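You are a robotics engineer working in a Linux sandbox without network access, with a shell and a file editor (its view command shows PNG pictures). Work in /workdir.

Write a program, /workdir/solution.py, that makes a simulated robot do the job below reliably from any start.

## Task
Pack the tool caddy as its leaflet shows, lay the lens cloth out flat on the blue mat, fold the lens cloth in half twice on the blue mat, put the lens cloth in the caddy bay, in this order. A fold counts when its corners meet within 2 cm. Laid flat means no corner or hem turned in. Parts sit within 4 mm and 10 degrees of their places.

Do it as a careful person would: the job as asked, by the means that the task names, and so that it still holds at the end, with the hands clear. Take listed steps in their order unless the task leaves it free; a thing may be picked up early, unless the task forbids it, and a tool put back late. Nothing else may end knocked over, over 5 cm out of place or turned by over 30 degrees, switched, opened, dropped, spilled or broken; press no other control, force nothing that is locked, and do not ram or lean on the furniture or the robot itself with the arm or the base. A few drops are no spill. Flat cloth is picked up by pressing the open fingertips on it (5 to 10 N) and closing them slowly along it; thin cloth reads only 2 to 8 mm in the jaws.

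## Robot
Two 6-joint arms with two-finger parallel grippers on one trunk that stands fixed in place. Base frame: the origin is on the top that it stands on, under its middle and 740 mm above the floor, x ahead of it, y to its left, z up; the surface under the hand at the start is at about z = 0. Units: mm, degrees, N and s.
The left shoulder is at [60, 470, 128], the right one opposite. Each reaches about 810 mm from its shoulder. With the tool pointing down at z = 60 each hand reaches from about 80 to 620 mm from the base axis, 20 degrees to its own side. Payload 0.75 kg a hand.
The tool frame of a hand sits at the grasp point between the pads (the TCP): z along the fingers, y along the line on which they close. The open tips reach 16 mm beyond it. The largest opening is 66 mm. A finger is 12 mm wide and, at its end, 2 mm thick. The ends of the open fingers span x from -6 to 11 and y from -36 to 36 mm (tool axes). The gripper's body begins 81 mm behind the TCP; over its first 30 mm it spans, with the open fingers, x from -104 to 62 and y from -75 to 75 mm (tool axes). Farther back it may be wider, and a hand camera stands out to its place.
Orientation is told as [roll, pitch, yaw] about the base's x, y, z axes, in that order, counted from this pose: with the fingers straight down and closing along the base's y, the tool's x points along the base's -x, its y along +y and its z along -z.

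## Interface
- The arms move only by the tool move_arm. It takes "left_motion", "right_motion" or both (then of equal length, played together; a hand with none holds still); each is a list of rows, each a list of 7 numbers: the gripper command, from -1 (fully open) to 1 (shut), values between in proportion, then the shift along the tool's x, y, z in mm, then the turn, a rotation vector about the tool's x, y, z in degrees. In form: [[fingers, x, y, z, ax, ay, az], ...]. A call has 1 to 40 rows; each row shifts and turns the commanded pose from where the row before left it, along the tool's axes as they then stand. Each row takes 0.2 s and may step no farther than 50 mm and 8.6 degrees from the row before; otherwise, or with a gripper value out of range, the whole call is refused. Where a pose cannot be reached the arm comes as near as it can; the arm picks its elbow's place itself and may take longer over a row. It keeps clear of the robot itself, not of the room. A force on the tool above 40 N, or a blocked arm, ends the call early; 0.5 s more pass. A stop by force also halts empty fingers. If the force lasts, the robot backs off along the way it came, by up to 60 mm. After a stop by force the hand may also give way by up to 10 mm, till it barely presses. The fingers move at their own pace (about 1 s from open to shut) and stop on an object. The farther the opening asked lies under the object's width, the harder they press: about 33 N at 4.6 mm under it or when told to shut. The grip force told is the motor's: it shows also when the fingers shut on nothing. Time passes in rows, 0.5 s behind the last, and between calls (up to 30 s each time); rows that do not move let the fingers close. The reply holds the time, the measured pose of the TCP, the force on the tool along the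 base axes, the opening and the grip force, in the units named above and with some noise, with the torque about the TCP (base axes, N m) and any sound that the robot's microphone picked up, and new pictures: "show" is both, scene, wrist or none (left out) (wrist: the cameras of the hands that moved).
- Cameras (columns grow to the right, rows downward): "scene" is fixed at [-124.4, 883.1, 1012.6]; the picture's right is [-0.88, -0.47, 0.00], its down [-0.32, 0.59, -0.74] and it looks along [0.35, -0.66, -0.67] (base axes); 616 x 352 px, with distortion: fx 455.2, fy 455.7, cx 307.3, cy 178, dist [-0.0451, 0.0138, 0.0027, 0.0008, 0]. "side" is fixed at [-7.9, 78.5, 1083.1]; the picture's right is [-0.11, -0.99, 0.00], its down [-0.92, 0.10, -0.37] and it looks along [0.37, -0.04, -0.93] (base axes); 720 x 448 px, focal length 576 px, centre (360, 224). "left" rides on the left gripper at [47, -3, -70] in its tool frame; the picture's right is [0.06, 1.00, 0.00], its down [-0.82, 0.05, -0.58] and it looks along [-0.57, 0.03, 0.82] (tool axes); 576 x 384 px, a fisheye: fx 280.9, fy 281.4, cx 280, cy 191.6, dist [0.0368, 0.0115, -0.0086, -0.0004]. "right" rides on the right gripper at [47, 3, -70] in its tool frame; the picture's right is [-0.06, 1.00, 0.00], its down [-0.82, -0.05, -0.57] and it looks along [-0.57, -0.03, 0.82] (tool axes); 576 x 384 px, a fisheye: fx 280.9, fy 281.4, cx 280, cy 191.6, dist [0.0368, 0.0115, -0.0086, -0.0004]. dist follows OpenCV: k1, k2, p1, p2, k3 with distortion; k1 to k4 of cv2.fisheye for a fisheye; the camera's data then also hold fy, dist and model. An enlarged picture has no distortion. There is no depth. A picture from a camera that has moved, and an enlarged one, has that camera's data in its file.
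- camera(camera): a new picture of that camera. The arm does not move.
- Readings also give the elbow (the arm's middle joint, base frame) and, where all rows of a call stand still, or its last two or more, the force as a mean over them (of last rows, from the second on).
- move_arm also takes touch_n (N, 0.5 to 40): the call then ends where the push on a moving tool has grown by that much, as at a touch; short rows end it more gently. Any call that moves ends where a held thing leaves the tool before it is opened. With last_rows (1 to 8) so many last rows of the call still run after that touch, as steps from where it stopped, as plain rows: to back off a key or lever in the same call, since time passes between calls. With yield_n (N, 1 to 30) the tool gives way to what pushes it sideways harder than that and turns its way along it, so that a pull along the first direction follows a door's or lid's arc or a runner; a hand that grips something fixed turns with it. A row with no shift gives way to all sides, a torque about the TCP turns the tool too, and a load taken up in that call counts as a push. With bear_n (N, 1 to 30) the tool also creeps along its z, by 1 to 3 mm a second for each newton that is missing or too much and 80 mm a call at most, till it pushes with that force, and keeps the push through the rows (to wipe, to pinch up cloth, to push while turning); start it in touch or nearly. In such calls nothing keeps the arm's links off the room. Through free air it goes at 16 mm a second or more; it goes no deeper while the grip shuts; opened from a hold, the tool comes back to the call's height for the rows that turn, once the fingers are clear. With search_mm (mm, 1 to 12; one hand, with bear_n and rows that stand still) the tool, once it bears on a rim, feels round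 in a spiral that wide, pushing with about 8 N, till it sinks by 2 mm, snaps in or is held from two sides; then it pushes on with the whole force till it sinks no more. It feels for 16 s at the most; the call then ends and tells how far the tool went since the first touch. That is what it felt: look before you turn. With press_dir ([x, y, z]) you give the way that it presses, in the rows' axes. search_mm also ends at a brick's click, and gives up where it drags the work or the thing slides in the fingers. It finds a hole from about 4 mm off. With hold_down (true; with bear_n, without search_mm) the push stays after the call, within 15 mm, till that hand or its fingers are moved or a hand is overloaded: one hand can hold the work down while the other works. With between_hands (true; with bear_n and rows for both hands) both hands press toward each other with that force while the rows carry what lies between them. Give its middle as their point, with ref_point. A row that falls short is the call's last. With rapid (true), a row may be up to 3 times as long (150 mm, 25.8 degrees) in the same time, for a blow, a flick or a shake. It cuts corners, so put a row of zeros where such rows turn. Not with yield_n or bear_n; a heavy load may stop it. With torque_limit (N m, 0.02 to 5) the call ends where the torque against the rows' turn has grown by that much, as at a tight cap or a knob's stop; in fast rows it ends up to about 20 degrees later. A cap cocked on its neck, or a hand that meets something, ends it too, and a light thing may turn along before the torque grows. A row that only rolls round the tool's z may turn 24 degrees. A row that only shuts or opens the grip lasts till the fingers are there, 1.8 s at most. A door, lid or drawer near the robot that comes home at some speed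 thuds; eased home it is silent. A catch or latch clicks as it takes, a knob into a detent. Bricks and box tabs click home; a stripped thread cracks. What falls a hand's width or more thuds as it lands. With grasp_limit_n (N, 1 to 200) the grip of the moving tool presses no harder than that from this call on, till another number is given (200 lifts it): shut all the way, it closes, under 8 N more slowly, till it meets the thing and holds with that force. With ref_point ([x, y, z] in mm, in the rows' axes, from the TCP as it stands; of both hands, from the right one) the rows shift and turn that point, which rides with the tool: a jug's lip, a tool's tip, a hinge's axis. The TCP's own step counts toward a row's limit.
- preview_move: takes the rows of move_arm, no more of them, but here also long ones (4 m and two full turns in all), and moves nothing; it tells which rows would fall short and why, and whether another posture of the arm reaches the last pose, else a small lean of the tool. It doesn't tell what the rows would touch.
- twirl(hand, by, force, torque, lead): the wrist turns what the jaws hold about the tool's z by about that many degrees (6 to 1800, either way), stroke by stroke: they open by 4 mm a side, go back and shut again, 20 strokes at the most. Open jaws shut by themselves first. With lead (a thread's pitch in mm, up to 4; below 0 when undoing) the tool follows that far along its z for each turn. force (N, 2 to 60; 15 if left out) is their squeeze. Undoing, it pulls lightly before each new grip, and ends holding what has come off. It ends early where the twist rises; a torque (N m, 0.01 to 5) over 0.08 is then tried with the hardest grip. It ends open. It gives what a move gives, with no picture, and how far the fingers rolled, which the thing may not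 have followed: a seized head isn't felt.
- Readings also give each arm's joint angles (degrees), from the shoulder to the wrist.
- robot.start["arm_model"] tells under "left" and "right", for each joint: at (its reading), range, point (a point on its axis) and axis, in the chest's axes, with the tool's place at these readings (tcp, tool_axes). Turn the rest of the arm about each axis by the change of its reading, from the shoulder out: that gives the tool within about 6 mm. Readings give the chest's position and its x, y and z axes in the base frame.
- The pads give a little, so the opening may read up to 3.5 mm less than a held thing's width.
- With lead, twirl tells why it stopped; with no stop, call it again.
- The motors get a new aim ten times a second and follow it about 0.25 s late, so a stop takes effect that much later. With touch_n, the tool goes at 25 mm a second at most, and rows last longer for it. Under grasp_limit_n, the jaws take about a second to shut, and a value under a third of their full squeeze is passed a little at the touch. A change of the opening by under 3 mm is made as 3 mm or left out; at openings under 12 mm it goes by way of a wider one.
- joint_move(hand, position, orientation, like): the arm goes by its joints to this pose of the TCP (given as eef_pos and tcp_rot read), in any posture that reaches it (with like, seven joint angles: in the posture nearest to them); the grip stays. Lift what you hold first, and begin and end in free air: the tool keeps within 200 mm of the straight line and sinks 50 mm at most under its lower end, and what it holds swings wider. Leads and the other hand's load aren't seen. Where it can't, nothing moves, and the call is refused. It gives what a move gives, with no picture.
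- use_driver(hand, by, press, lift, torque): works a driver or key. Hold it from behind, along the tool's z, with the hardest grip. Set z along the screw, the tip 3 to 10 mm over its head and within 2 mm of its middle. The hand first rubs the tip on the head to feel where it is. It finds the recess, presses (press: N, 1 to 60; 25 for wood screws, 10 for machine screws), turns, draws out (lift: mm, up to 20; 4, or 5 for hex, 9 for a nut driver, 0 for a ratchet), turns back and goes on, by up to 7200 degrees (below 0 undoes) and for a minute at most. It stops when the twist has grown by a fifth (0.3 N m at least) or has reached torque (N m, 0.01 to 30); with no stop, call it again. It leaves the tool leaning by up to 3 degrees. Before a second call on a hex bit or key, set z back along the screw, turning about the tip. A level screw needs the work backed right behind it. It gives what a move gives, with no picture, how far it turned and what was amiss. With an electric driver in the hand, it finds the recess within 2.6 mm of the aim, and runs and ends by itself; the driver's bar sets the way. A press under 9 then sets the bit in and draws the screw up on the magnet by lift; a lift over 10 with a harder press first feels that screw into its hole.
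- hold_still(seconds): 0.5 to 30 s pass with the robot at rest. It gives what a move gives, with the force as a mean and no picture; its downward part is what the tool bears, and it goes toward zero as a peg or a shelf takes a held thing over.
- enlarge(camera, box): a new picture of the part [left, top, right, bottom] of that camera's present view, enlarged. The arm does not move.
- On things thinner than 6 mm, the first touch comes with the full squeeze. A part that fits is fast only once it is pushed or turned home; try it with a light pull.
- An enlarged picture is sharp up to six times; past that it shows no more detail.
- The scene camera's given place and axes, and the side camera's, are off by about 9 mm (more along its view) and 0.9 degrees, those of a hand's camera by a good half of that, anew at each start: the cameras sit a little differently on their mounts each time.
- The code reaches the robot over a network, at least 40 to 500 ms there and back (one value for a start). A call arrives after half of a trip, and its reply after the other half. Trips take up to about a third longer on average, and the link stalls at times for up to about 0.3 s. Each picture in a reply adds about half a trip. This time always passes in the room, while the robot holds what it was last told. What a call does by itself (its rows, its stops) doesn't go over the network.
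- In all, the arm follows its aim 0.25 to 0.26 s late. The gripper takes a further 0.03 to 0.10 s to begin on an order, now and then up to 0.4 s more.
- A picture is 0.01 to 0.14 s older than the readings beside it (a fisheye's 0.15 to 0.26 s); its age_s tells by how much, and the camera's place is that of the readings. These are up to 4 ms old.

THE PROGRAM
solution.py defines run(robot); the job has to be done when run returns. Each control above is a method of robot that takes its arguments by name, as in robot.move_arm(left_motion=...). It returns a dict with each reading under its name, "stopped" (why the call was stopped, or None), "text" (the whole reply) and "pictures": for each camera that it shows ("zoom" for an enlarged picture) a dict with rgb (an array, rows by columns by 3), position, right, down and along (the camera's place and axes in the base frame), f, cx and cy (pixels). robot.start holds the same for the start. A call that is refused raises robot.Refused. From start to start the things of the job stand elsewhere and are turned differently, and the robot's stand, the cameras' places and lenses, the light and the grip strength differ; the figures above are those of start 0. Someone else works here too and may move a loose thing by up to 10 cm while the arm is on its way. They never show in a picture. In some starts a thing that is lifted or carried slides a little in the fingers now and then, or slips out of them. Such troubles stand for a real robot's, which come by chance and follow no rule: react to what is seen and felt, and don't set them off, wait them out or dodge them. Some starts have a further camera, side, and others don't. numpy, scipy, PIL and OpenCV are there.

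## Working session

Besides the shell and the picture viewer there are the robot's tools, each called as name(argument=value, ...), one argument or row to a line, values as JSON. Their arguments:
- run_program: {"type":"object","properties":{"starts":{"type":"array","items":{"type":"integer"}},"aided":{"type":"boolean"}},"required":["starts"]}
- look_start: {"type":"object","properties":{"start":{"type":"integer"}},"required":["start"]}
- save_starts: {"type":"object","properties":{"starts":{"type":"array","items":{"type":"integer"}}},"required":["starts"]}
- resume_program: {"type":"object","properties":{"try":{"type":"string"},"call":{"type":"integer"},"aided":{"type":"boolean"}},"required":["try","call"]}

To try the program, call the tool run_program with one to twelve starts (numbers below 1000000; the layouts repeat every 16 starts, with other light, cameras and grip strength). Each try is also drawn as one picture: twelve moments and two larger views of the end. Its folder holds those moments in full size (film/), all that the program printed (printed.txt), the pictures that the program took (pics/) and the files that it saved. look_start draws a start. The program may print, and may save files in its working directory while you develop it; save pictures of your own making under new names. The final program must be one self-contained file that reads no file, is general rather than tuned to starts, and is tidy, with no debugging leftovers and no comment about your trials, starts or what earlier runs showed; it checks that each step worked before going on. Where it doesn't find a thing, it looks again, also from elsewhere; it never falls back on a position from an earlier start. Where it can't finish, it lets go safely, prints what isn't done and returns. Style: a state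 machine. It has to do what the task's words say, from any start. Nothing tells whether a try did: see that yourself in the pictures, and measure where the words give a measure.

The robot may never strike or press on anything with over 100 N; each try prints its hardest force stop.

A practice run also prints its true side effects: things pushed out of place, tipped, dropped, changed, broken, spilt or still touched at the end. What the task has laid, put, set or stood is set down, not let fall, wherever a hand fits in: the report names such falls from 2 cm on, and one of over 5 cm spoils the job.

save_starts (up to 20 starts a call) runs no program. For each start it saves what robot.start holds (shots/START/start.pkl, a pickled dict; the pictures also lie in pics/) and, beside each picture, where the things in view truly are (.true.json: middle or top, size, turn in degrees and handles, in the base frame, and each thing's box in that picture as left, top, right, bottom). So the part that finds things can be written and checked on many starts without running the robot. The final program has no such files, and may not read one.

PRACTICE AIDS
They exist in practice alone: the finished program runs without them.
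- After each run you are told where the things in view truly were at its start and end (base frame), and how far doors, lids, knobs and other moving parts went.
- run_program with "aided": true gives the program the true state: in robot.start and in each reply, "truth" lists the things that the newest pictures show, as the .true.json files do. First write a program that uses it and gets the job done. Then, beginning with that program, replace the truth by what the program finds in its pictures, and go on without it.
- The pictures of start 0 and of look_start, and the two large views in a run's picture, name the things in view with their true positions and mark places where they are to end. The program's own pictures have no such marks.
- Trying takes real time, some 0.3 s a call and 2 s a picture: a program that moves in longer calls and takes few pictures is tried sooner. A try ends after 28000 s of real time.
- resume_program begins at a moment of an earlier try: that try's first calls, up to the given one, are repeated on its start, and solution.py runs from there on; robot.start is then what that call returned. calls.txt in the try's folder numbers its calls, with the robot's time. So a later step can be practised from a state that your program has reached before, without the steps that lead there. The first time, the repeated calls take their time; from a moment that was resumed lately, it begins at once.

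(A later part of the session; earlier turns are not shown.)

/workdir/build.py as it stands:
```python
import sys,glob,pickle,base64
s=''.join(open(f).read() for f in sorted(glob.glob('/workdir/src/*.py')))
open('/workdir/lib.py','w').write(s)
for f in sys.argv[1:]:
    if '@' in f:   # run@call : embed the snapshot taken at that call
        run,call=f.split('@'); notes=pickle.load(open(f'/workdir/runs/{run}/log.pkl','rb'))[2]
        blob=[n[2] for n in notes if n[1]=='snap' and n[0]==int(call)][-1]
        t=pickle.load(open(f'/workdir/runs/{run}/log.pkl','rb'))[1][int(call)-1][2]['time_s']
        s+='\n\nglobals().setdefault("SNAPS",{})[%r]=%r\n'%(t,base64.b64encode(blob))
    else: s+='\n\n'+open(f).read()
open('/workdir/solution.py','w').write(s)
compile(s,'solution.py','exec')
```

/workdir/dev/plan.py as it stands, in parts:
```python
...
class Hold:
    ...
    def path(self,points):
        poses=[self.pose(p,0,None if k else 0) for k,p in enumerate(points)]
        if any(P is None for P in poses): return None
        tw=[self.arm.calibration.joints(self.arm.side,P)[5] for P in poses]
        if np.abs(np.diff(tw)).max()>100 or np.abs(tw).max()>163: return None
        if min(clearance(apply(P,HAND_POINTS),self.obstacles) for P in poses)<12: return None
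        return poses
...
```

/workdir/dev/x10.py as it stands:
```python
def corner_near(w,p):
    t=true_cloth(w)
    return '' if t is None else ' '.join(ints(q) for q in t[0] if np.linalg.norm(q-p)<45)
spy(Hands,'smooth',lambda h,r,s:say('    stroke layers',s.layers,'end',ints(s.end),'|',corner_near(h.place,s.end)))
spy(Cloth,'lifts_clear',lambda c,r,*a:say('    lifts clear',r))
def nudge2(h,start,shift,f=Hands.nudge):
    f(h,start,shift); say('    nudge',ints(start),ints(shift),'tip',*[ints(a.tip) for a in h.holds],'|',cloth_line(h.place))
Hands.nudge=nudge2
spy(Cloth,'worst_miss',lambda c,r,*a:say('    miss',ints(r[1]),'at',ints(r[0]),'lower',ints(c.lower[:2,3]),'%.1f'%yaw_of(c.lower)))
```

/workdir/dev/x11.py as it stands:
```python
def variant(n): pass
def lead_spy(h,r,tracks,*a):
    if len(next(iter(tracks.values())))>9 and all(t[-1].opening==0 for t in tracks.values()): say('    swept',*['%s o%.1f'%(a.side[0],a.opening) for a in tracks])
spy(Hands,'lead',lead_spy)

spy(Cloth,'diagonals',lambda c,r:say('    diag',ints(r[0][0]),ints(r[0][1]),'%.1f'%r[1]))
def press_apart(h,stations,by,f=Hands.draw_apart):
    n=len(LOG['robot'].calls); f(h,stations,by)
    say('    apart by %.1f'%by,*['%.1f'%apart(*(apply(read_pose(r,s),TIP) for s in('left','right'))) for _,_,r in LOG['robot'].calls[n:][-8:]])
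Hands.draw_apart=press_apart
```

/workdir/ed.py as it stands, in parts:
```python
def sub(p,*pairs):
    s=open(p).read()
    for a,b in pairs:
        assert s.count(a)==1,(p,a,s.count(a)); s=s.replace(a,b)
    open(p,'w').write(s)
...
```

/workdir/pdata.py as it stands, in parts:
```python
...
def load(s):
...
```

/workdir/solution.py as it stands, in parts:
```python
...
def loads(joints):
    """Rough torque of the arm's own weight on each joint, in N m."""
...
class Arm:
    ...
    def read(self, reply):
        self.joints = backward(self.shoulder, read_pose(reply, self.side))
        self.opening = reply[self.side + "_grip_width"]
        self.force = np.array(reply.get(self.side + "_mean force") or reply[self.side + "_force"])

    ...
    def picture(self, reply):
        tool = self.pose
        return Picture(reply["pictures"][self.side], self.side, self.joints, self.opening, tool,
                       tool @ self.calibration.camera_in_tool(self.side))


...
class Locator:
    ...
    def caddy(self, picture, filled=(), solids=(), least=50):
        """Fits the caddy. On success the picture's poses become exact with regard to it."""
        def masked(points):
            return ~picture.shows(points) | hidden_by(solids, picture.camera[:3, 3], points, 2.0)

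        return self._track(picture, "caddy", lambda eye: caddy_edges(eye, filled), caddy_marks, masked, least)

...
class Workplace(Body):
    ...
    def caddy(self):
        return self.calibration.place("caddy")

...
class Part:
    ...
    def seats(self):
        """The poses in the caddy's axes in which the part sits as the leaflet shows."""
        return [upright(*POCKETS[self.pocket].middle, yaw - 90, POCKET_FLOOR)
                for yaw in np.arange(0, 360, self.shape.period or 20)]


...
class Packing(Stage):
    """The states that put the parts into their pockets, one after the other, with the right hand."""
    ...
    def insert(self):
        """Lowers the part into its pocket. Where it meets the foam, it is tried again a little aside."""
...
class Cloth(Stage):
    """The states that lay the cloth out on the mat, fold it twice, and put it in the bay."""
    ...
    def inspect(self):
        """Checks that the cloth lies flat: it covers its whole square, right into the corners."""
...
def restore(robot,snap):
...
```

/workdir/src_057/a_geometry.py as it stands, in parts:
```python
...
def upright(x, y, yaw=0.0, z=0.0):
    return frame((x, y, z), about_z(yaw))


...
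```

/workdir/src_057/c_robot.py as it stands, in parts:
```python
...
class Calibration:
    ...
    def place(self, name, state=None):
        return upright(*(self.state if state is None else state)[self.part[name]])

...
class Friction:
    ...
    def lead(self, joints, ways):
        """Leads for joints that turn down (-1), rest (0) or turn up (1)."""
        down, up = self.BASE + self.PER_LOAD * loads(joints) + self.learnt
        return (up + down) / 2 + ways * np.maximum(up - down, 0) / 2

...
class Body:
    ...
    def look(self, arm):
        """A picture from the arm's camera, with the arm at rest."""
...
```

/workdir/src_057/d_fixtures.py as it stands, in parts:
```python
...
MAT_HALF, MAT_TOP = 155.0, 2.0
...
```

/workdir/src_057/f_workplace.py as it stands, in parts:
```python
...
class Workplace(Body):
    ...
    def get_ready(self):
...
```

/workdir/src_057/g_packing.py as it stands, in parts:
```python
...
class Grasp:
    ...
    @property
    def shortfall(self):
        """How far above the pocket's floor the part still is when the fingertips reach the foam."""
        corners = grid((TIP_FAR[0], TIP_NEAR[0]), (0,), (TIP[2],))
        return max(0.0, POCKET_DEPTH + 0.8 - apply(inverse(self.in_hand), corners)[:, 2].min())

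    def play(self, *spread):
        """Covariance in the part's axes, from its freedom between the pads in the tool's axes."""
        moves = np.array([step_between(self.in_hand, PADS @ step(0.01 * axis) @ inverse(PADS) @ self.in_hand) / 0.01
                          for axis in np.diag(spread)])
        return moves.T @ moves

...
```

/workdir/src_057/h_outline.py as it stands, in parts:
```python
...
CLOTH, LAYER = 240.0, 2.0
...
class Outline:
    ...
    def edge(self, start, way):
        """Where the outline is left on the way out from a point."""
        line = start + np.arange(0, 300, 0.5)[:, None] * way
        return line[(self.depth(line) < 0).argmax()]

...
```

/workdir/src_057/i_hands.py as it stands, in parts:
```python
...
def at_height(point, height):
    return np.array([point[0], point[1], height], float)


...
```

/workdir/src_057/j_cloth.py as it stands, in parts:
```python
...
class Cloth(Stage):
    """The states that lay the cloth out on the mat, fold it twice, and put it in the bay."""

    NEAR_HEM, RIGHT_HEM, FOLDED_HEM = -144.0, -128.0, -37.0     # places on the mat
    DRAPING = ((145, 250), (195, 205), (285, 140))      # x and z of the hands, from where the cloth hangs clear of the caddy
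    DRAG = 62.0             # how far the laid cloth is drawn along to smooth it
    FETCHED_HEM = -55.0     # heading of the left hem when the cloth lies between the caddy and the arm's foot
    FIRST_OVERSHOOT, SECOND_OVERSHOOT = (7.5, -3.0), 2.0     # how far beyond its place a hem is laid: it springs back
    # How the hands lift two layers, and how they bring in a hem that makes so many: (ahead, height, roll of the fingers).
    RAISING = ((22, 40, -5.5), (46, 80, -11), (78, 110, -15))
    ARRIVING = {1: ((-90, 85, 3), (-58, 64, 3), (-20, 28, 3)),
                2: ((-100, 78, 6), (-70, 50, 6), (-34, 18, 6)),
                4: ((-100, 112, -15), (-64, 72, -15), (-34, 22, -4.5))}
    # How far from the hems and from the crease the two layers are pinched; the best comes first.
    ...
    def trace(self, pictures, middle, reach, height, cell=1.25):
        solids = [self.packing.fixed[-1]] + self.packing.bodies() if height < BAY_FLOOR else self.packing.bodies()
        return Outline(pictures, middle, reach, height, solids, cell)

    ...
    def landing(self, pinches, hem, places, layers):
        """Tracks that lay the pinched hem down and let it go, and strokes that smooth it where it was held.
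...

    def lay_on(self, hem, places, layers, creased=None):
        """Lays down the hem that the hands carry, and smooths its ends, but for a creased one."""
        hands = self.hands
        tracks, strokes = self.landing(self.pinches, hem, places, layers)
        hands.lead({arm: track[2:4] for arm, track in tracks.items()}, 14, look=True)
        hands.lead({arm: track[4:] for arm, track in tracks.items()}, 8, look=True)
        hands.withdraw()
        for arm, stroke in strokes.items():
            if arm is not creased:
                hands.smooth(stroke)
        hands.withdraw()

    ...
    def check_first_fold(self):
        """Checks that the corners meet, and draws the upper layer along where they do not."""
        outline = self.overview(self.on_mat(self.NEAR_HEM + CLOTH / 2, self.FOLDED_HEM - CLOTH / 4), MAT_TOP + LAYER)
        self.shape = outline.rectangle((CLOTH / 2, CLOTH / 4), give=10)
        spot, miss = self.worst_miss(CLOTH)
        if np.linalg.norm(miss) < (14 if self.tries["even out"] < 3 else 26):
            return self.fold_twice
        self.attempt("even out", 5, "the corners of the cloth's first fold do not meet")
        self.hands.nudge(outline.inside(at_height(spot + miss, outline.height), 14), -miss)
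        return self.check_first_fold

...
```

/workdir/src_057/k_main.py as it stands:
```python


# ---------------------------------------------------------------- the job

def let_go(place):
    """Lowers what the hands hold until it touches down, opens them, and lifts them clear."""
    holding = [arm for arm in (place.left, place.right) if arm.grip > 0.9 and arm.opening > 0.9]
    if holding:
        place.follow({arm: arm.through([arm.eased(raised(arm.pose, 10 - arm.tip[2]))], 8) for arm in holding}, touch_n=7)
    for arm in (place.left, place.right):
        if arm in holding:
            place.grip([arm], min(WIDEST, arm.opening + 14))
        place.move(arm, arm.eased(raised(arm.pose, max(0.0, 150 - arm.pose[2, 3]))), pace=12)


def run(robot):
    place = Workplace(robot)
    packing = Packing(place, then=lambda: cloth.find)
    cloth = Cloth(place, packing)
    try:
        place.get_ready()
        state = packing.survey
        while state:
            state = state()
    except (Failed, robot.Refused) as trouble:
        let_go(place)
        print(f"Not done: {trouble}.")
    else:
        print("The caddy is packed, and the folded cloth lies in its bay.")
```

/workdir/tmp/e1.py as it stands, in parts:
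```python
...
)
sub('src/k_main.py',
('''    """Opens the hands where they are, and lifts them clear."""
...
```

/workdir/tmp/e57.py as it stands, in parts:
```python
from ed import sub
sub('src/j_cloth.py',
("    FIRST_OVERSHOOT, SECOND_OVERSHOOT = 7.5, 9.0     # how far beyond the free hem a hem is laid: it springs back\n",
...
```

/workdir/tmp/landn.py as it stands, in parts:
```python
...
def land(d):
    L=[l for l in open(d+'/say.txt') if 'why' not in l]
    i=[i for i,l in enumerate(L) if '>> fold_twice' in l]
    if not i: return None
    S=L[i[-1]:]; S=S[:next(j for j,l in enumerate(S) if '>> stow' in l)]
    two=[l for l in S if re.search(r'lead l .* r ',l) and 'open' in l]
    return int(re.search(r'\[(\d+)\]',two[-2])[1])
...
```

```bash
cd /workdir && grep -c truth src/*.py | tr '\n' ' '; grep -l FAILED runs/05[567]_*/say.txt; PYTHONPATH=.:$PYTHONPATH python3 - <<'E'
from ed import sub
sub('src/j_cloth.py',
("""        hands.lead({arm: track[2:4] for arm, track in tracks.items()}, 14, look=True)
        hands.lead({arm: track[4:] for arm, track in tracks.items()}, 8, look=True)
""","""        hands.lead({arm: track[2:4] for arm, track in tracks.items()}, 14, look=True)
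        if creased:
            tracks = self.landing(self.pinches, hem @ upright(self.shortfall(), 0), places, layers)[0]
            hands.lead({arm: track[3:4] for arm, track in tracks.items()}, 8)
        hands.lead({arm: track[4:] for arm, track in tracks.items()}, 8, look=True)
"""),
("""    def lay_on(self, hem, places, layers, creased=None):
""","""    def shortfall(self):
        \"\"\"How much farther the hands have to draw the second fold, going by where its crease has come to lie.\"\"\"
        ahead, tip = self.lower[:3, 0], at_height(self.left.tip, MAT_TOP + 4 * LAYER)
        seen = self.trace([self.place.look(self.left)], tip - 70 * ahead, 90, tip[2])
        crease = seen.edge(tip - 45 * ahead - 10 * self.lower[:3, 1], -ahead)
        excess = (self.lower[:3, 3] - crease) @ ahead - self.PACKET
        return np.clip(excess, -8, 8) if abs(excess) < 20 else 0.0

    def lay_on(self, hem, places, layers, creased=None):
"""),
("""    DRAG = 62.0  ""","""    PACKET = 113.0          # from the hems to the second crease, which takes up the rest of the half length
    DRAG = 62.0  """),
("(14 if self.tries[\"even out\"] < 3 else 26)","(13 if self.tries[\"even out\"] < 3 else 26)"),
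)
sub('src/k_main.py',
("""def let_go(place):""","""STEPS = ("packing the caddy", "laying the cloth out", "folding the cloth", "putting the cloth in the bay")


def let_go(place):"""),
("""    try:
        place.get_ready()
        state = packing.survey
        while state:
            state = state()
    except (Failed, robot.Refused) as trouble:
        let_go(place)
        print(f"Not done: {trouble}.")
""","""    steps_done = {cloth.find: 1, cloth.inspect: 1, cloth.fold_once: 2, cloth.stow: 3}
    state, done = packing.survey, 0
    try:
        place.get_ready()
        while state:
            done = steps_done.get(state, done)
            state = state()
    except Exception as trouble:
        let_go(place)
        print(f"Stopped: {trouble}. Not done: {', '.join(STEPS[done:])}.")
"""))
E
grep -n "^MAT_TOP\|MAT_TOP =" src/*.py; grep -n "def look" -B1 -A14 src/c_robot.py; grep -n "def follow" -A45 src/c_robot.py; cat dryc.py | head -60
```

```text
src/a_geometry.py:0 src/b_vision.py:0 src/c_robot.py:0 src/d_fixtures.py:0 src/e_parts.py:0 src/f_workplace.py:0 src/g_packing.py:0 src/h_outline.py:0 src/i_hands.py:0 src/j_cloth.py:0 src/k_main.py:0 runs/055_start134/say.txt
runs/055_start137/say.txt
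runs/057_start158/say.txt
src/d_fixtures.py:9:MAT_HALF, MAT_TOP = 155.0, 2.0
438-
439:    def look(self, arm):
440-        """A picture from the arm's camera, with the arm at rest."""
441-        while arm.side not in self.reply.get("pictures", ()) or self.reply is self.robot.start:
442-            self.wait(arm, look=True)
443-        picture = arm.picture(self.reply)
444-        self.reply = {**self.reply, "pictures": {name: data for name, data in self.reply["pictures"].items()
445-                                                 if name != arm.side}}
446-        return picture
402:    def follow(self, paths, look=False, free=True, **options):
403-        """Leads each arm along its poses. In free air, the outcome teaches it its friction."""
404-        crowded = len(paths) > 1 and "out of reach" in self.reply["text"]     # a joint move might then flip the wrist
405-        for arm in paths:
406-            if free and arm.lost and not crowded:
407-                arm.reset_aim()
408-        done = self.play({arm: arm.aims(poses, free) for arm, poses in paths.items()}, look, **options)
409-        for arm in paths:
410-            if done and free and not arm.lost:
411-                arm.friction.learn(arm.wanted[0], arm.joints, arm.wanted[1])
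412-        return done
413-
414-    def move(self, arm, *poses, pace=25.0, swing=False, **options):
415-        return self.follow({arm: arm.through(poses, pace, swing)}, **options)
416-
417-    def settle(self, arm, pose, across=0.5, along=1.0, angle=0.4, tries=6):
418-        """Corrects the tool's pose in small moves until it is as close as asked."""
419-        for _ in range(tries + 1):
420-            shift = pose[:3, 3] - arm.pose[:3, 3]
421-            twist = np.linalg.norm(step_between(arm.pose, pose)[3:])
422-            if np.hypot(*shift[:2]) < across and abs(shift[2]) < along and twist < angle:
423-                return True
424-            if not self.move(arm, pose, pace=8):
425-                break
426-        return False
427-
428-    def wait(self, arm, rows=1, **options):
429-        return self.play({arm: [arm.aim] * rows}, **options)
430-
431-    def grip(self, arms, width, rows=3, **options):
432-        """Moves the fingers evenly to a width, and gives them the time to get there."""
433-        starts = {arm: arm.grip for arm in arms}
434-        for arm in arms:
435-            arm.set_opening(width)
436-        grips = {arm: np.linspace(starts[arm], arm.grip, rows + 1)[1:] for arm in arms}
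437-        return self.play({arm: [arm.aim] * (rows + 2) for arm in arms}, grips=grips, **options)
438-
439-    def look(self, arm):
440-        """A picture from the arm's camera, with the arm at rest."""
441-        while arm.side not in self.reply.get("pictures", ()) or self.reply is self.robot.start:
442-            self.wait(arm, look=True)
443-        picture = arm.picture(self.reply)
444-        self.reply = {**self.reply, "pictures": {name: data for name, data in self.reply["pictures"].items()
445-                                                 if name != arm.side}}
446-        return picture
"""dry run of the cloth states with a scripted outline"""
from fake import *
import fake,os,time
def room(w):
    w.backdrop=[s.placed(w.caddy) for s in (S.LEAFLET,S.WALL)]; w.right_edge=w.caddy[1,3]-470; return w
S.begin=lambda robot:room(fake.begin(robot)); S.Logged.save=lambda s:0; S.FROM=os.environ.get('FROM','find'); S.Locator.mat=lambda *a:None
class Flat:
    def __init__(self,poly):
        self.camera=frame((300,0,1e5)); im=np.zeros((2000,2000),np.float32); cv2.fillPoly(im,[np.round(np.array(poly)[:,:2]+1000).astype(np.int32)],1); self.colours={'yellow':im}
    def shows(self,p): return np.ones(len(p),bool)
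    def project(self,p): return p[:,:2]+1000
def box(x0,x1,y0,y1): return [(x0,y0),(x1,y0),(x1,y1),(x0,y1)]
def trace(c,pictures,middle,reach,height,cell=1.25):
    import inspect
    names=[f.function for f in inspect.stack()]; m=c.place.mat[1,3]; x=370+c.NEAR_HEM
    C=[t for t in c.place.robot.start['truth'] if t['name']=='lens cloth'][0]['own_corners']
    if 'find' in names or 'fetch' in names and 'take' not in names and c.right.tip[1]<-300 and not getattr(c,'slid',0): poly=C
    elif 'fetch' in names or ('lift' in names or 'look_again' in names) and c.tries['lift']<4: c.slid=1; x0={90:105,140:145,190:160}[round(m)]; poly=apply(upright(x0,-152,-48),level([(0,0),(240,0),(240,-150),(0,-200)],0))
    elif 'inspect' in names and c.tries['square up']<2: k=(12,-12)[c.tries['square up']]; y=m+c.RIGHT_HEM; poly=[(x+k,y),(x+240+k,y),(x+240,y+240),(x,y+240)]
    elif 'inspect' in names or 'turn_over' in names or 'fold_once' in names and 'take' in names or 'smooth' in names: poly=box(x,x+240,m+c.RIGHT_HEM,m+c.RIGHT_HEM+240)
    elif 'fold_once' in names: poly=box(x,x+240,m-200,m+c.FOLDED_HEM)
    elif 'check_first_fold' in names or 'fold_twice' in names: poly=box(x,x+242,m+c.FOLDED_HEM-119,m+c.FOLDED_HEM)
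    elif 'check_bay' in names: poly=box(420,540,m-340,m-220)
    else: poly=box(x,x+120,m+c.FOLDED_HEM-119,m+c.FOLDED_HEM)
    if 'fetch' in names: c.slid=1
    return S.Outline([Flat(poly)],middle,reach,height,(),cell)
S.Cloth.trace=trace; S.cloth_at=lambda p,s:np.zeros(len(s),bool)
fetch=S.Cloth.fetch
def fetch2(c): c.slid=1; return fetch(c)
fetch2.__name__='fetch'; S.Cloth.fetch=fetch2
for s in map(int,sys.argv[1:]):
    print('=====',s); S.LOG['f']=open(f'tmp/dry{s}.txt','w'); S.run(Fake(s))
```

```bash
cd /workdir && cp -r src src_058 && python3 build.py dev/log.py dev/why.py dev/full.py dev/x10.py dev/x11.py && (timeout 150 python3 dryc.py 0 > tmp/d0.out 2>&1 & timeout 150 python3 dryc.py 1 > tmp/d1.out 2>&1 & cat > tmp/chk.py <<'E'
import sys,glob,pickle,numpy as np,pic,types
from multiprocessing import Pool
sys.path.insert(0,'tmp'); from landn import land
import solution as S
def one(d):
    n=land(d)
    if n is None: return None
    st,calls,notes=pic.load(d[5:]); state=None
    for q in notes:
        if q[1]=='state': state=q[2]
        if q[1]=='snap' and state=='check_second_fold': sn=q[2]
    reply=calls[n-1][2]
    for p in reply['pictures'].values(): p['rgb']=pic.rgb(p)
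    return d,sn,reply
import inspect; print(inspect.getsource(S.restore)); print(inspect.getsource(S.snap))
E
PYTHONPATH=.:$PYTHONPATH python3 tmp/chk.py; wait); tail -3 tmp/d0.out tmp/d1.out; grep -c '>>' tmp/dry0.txt; tail -3 tmp/dry0.txt
```

```text
def restore(robot,snap):
    body=Workplace.__new__(Workplace); body.robot=robot; body.reply=robot.start
    body.calibration=Calibration.__new__(Calibration); body.calibration.__dict__.update(snap['cal'])
    body.left,body.right=(Arm(robot,body.calibration,s) for s in ('left','right'))
    for a in (body.left,body.right):
        a.aim,a.grip,f=snap['arms'][a.side]; a.friction.__dict__.update(f); a.lost=False
    body.locator=Locator(body.calibration)
    body.backdrop=[s.placed(body.caddy) for s in (LEAFLET,WALL)]; body.right_edge=body.caddy[1,3]-470
    return body

def snap(body,tag=''):
    body.robot.note('snap',pickle.dumps(snapshot(body))); pass

17
[126] >> check_bay
[127]   overview area 0.253 in view 1.00 | true 203,-391,1 212,-504,1 451,-471,1 439,-394,1 open 0.42 top 40
[129] << check_bay  t=407 cpu=0.1
tail: option used in invalid context -- 3
```

```bash
cd /workdir && for f in tmp/d0.out tmp/d1.out; do tail -n 3 $f; done; cat > tmp/chk.py <<'E'
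import sys,glob,pickle,numpy as np,pic,types
from multiprocessing import Pool
sys.path.insert(0,'tmp'); from landn import land
import solution as S
def one(d):
    n=land(d)
    if n is None: return None
    st,calls,notes=pic.load(d[5:]); state=None
    for q in notes:
        if q[1]=='state': state=q[2]
        if q[1]=='snap' and state=='fold_twice': sn=q[2]
        if q[1]=='outline' and state=='check_first_fold': P=q[2]
    reply=calls[n-1][2]
    for p in reply['pictures'].values(): p['rgb']=pic.rgb(p)
    w=S.restore(types.SimpleNamespace(start=reply),pickle.loads(sn))
    for arm in (w.left,w.right): arm.read(reply) if hasattr(arm,'read') else None
    w.look=lambda arm:arm.picture(reply)
    p=S.Packing(w,None); c=S.Cloth(w,p)
    for part in p.parts: part.packed,part.pose=True,w.caddy@part.seats()[0]
    mid=(P[:,1].min()+P[:,1].max())/2
    c.lower=S.upright(P[(abs(P[:,1]-mid)<4)&(P[:,0]<P[:,0].mean()),0].mean(),mid,180)
    return d[-3:],round(float(c.shortfall()),1)
if __name__=='__main__': print(Pool(6).map(one,sorted(glob.glob('runs/057_*'))))
E
PYTHONPATH=.:$PYTHONPATH python3 tmp/chk.py; python3 build.py; python3 tmp/unused.py; python3 -m pyflakes solution.py 2>/dev/null; wc solution.py; grep -n "open(\|truth\|print(" solution.py
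```

```text
===== 0
{'square up': 2, 'fold twice': 2} 407
===== 1
{'square up': 2, 'fold twice': 2} 422
[('153', 1.9), ('154', -8.0), ('155', -8.0), ('156', 0.8), ('157', 4.8), None, ('159', 8.0), ('160', -0.7), ('161', 0.2), ('162', -8.0), ('163', 4.8), ('164', 2.8)]
arg mat_edges eye
def run
[(120, 34), (130, 6)]
  2970  17449 149794 solution.py
2968:        print(f"Stopped: {trouble}. Not done: {', '.join(STEPS[done:])}.")
2970:        print("The caddy is packed, and the folded cloth lies in its bay.")
```

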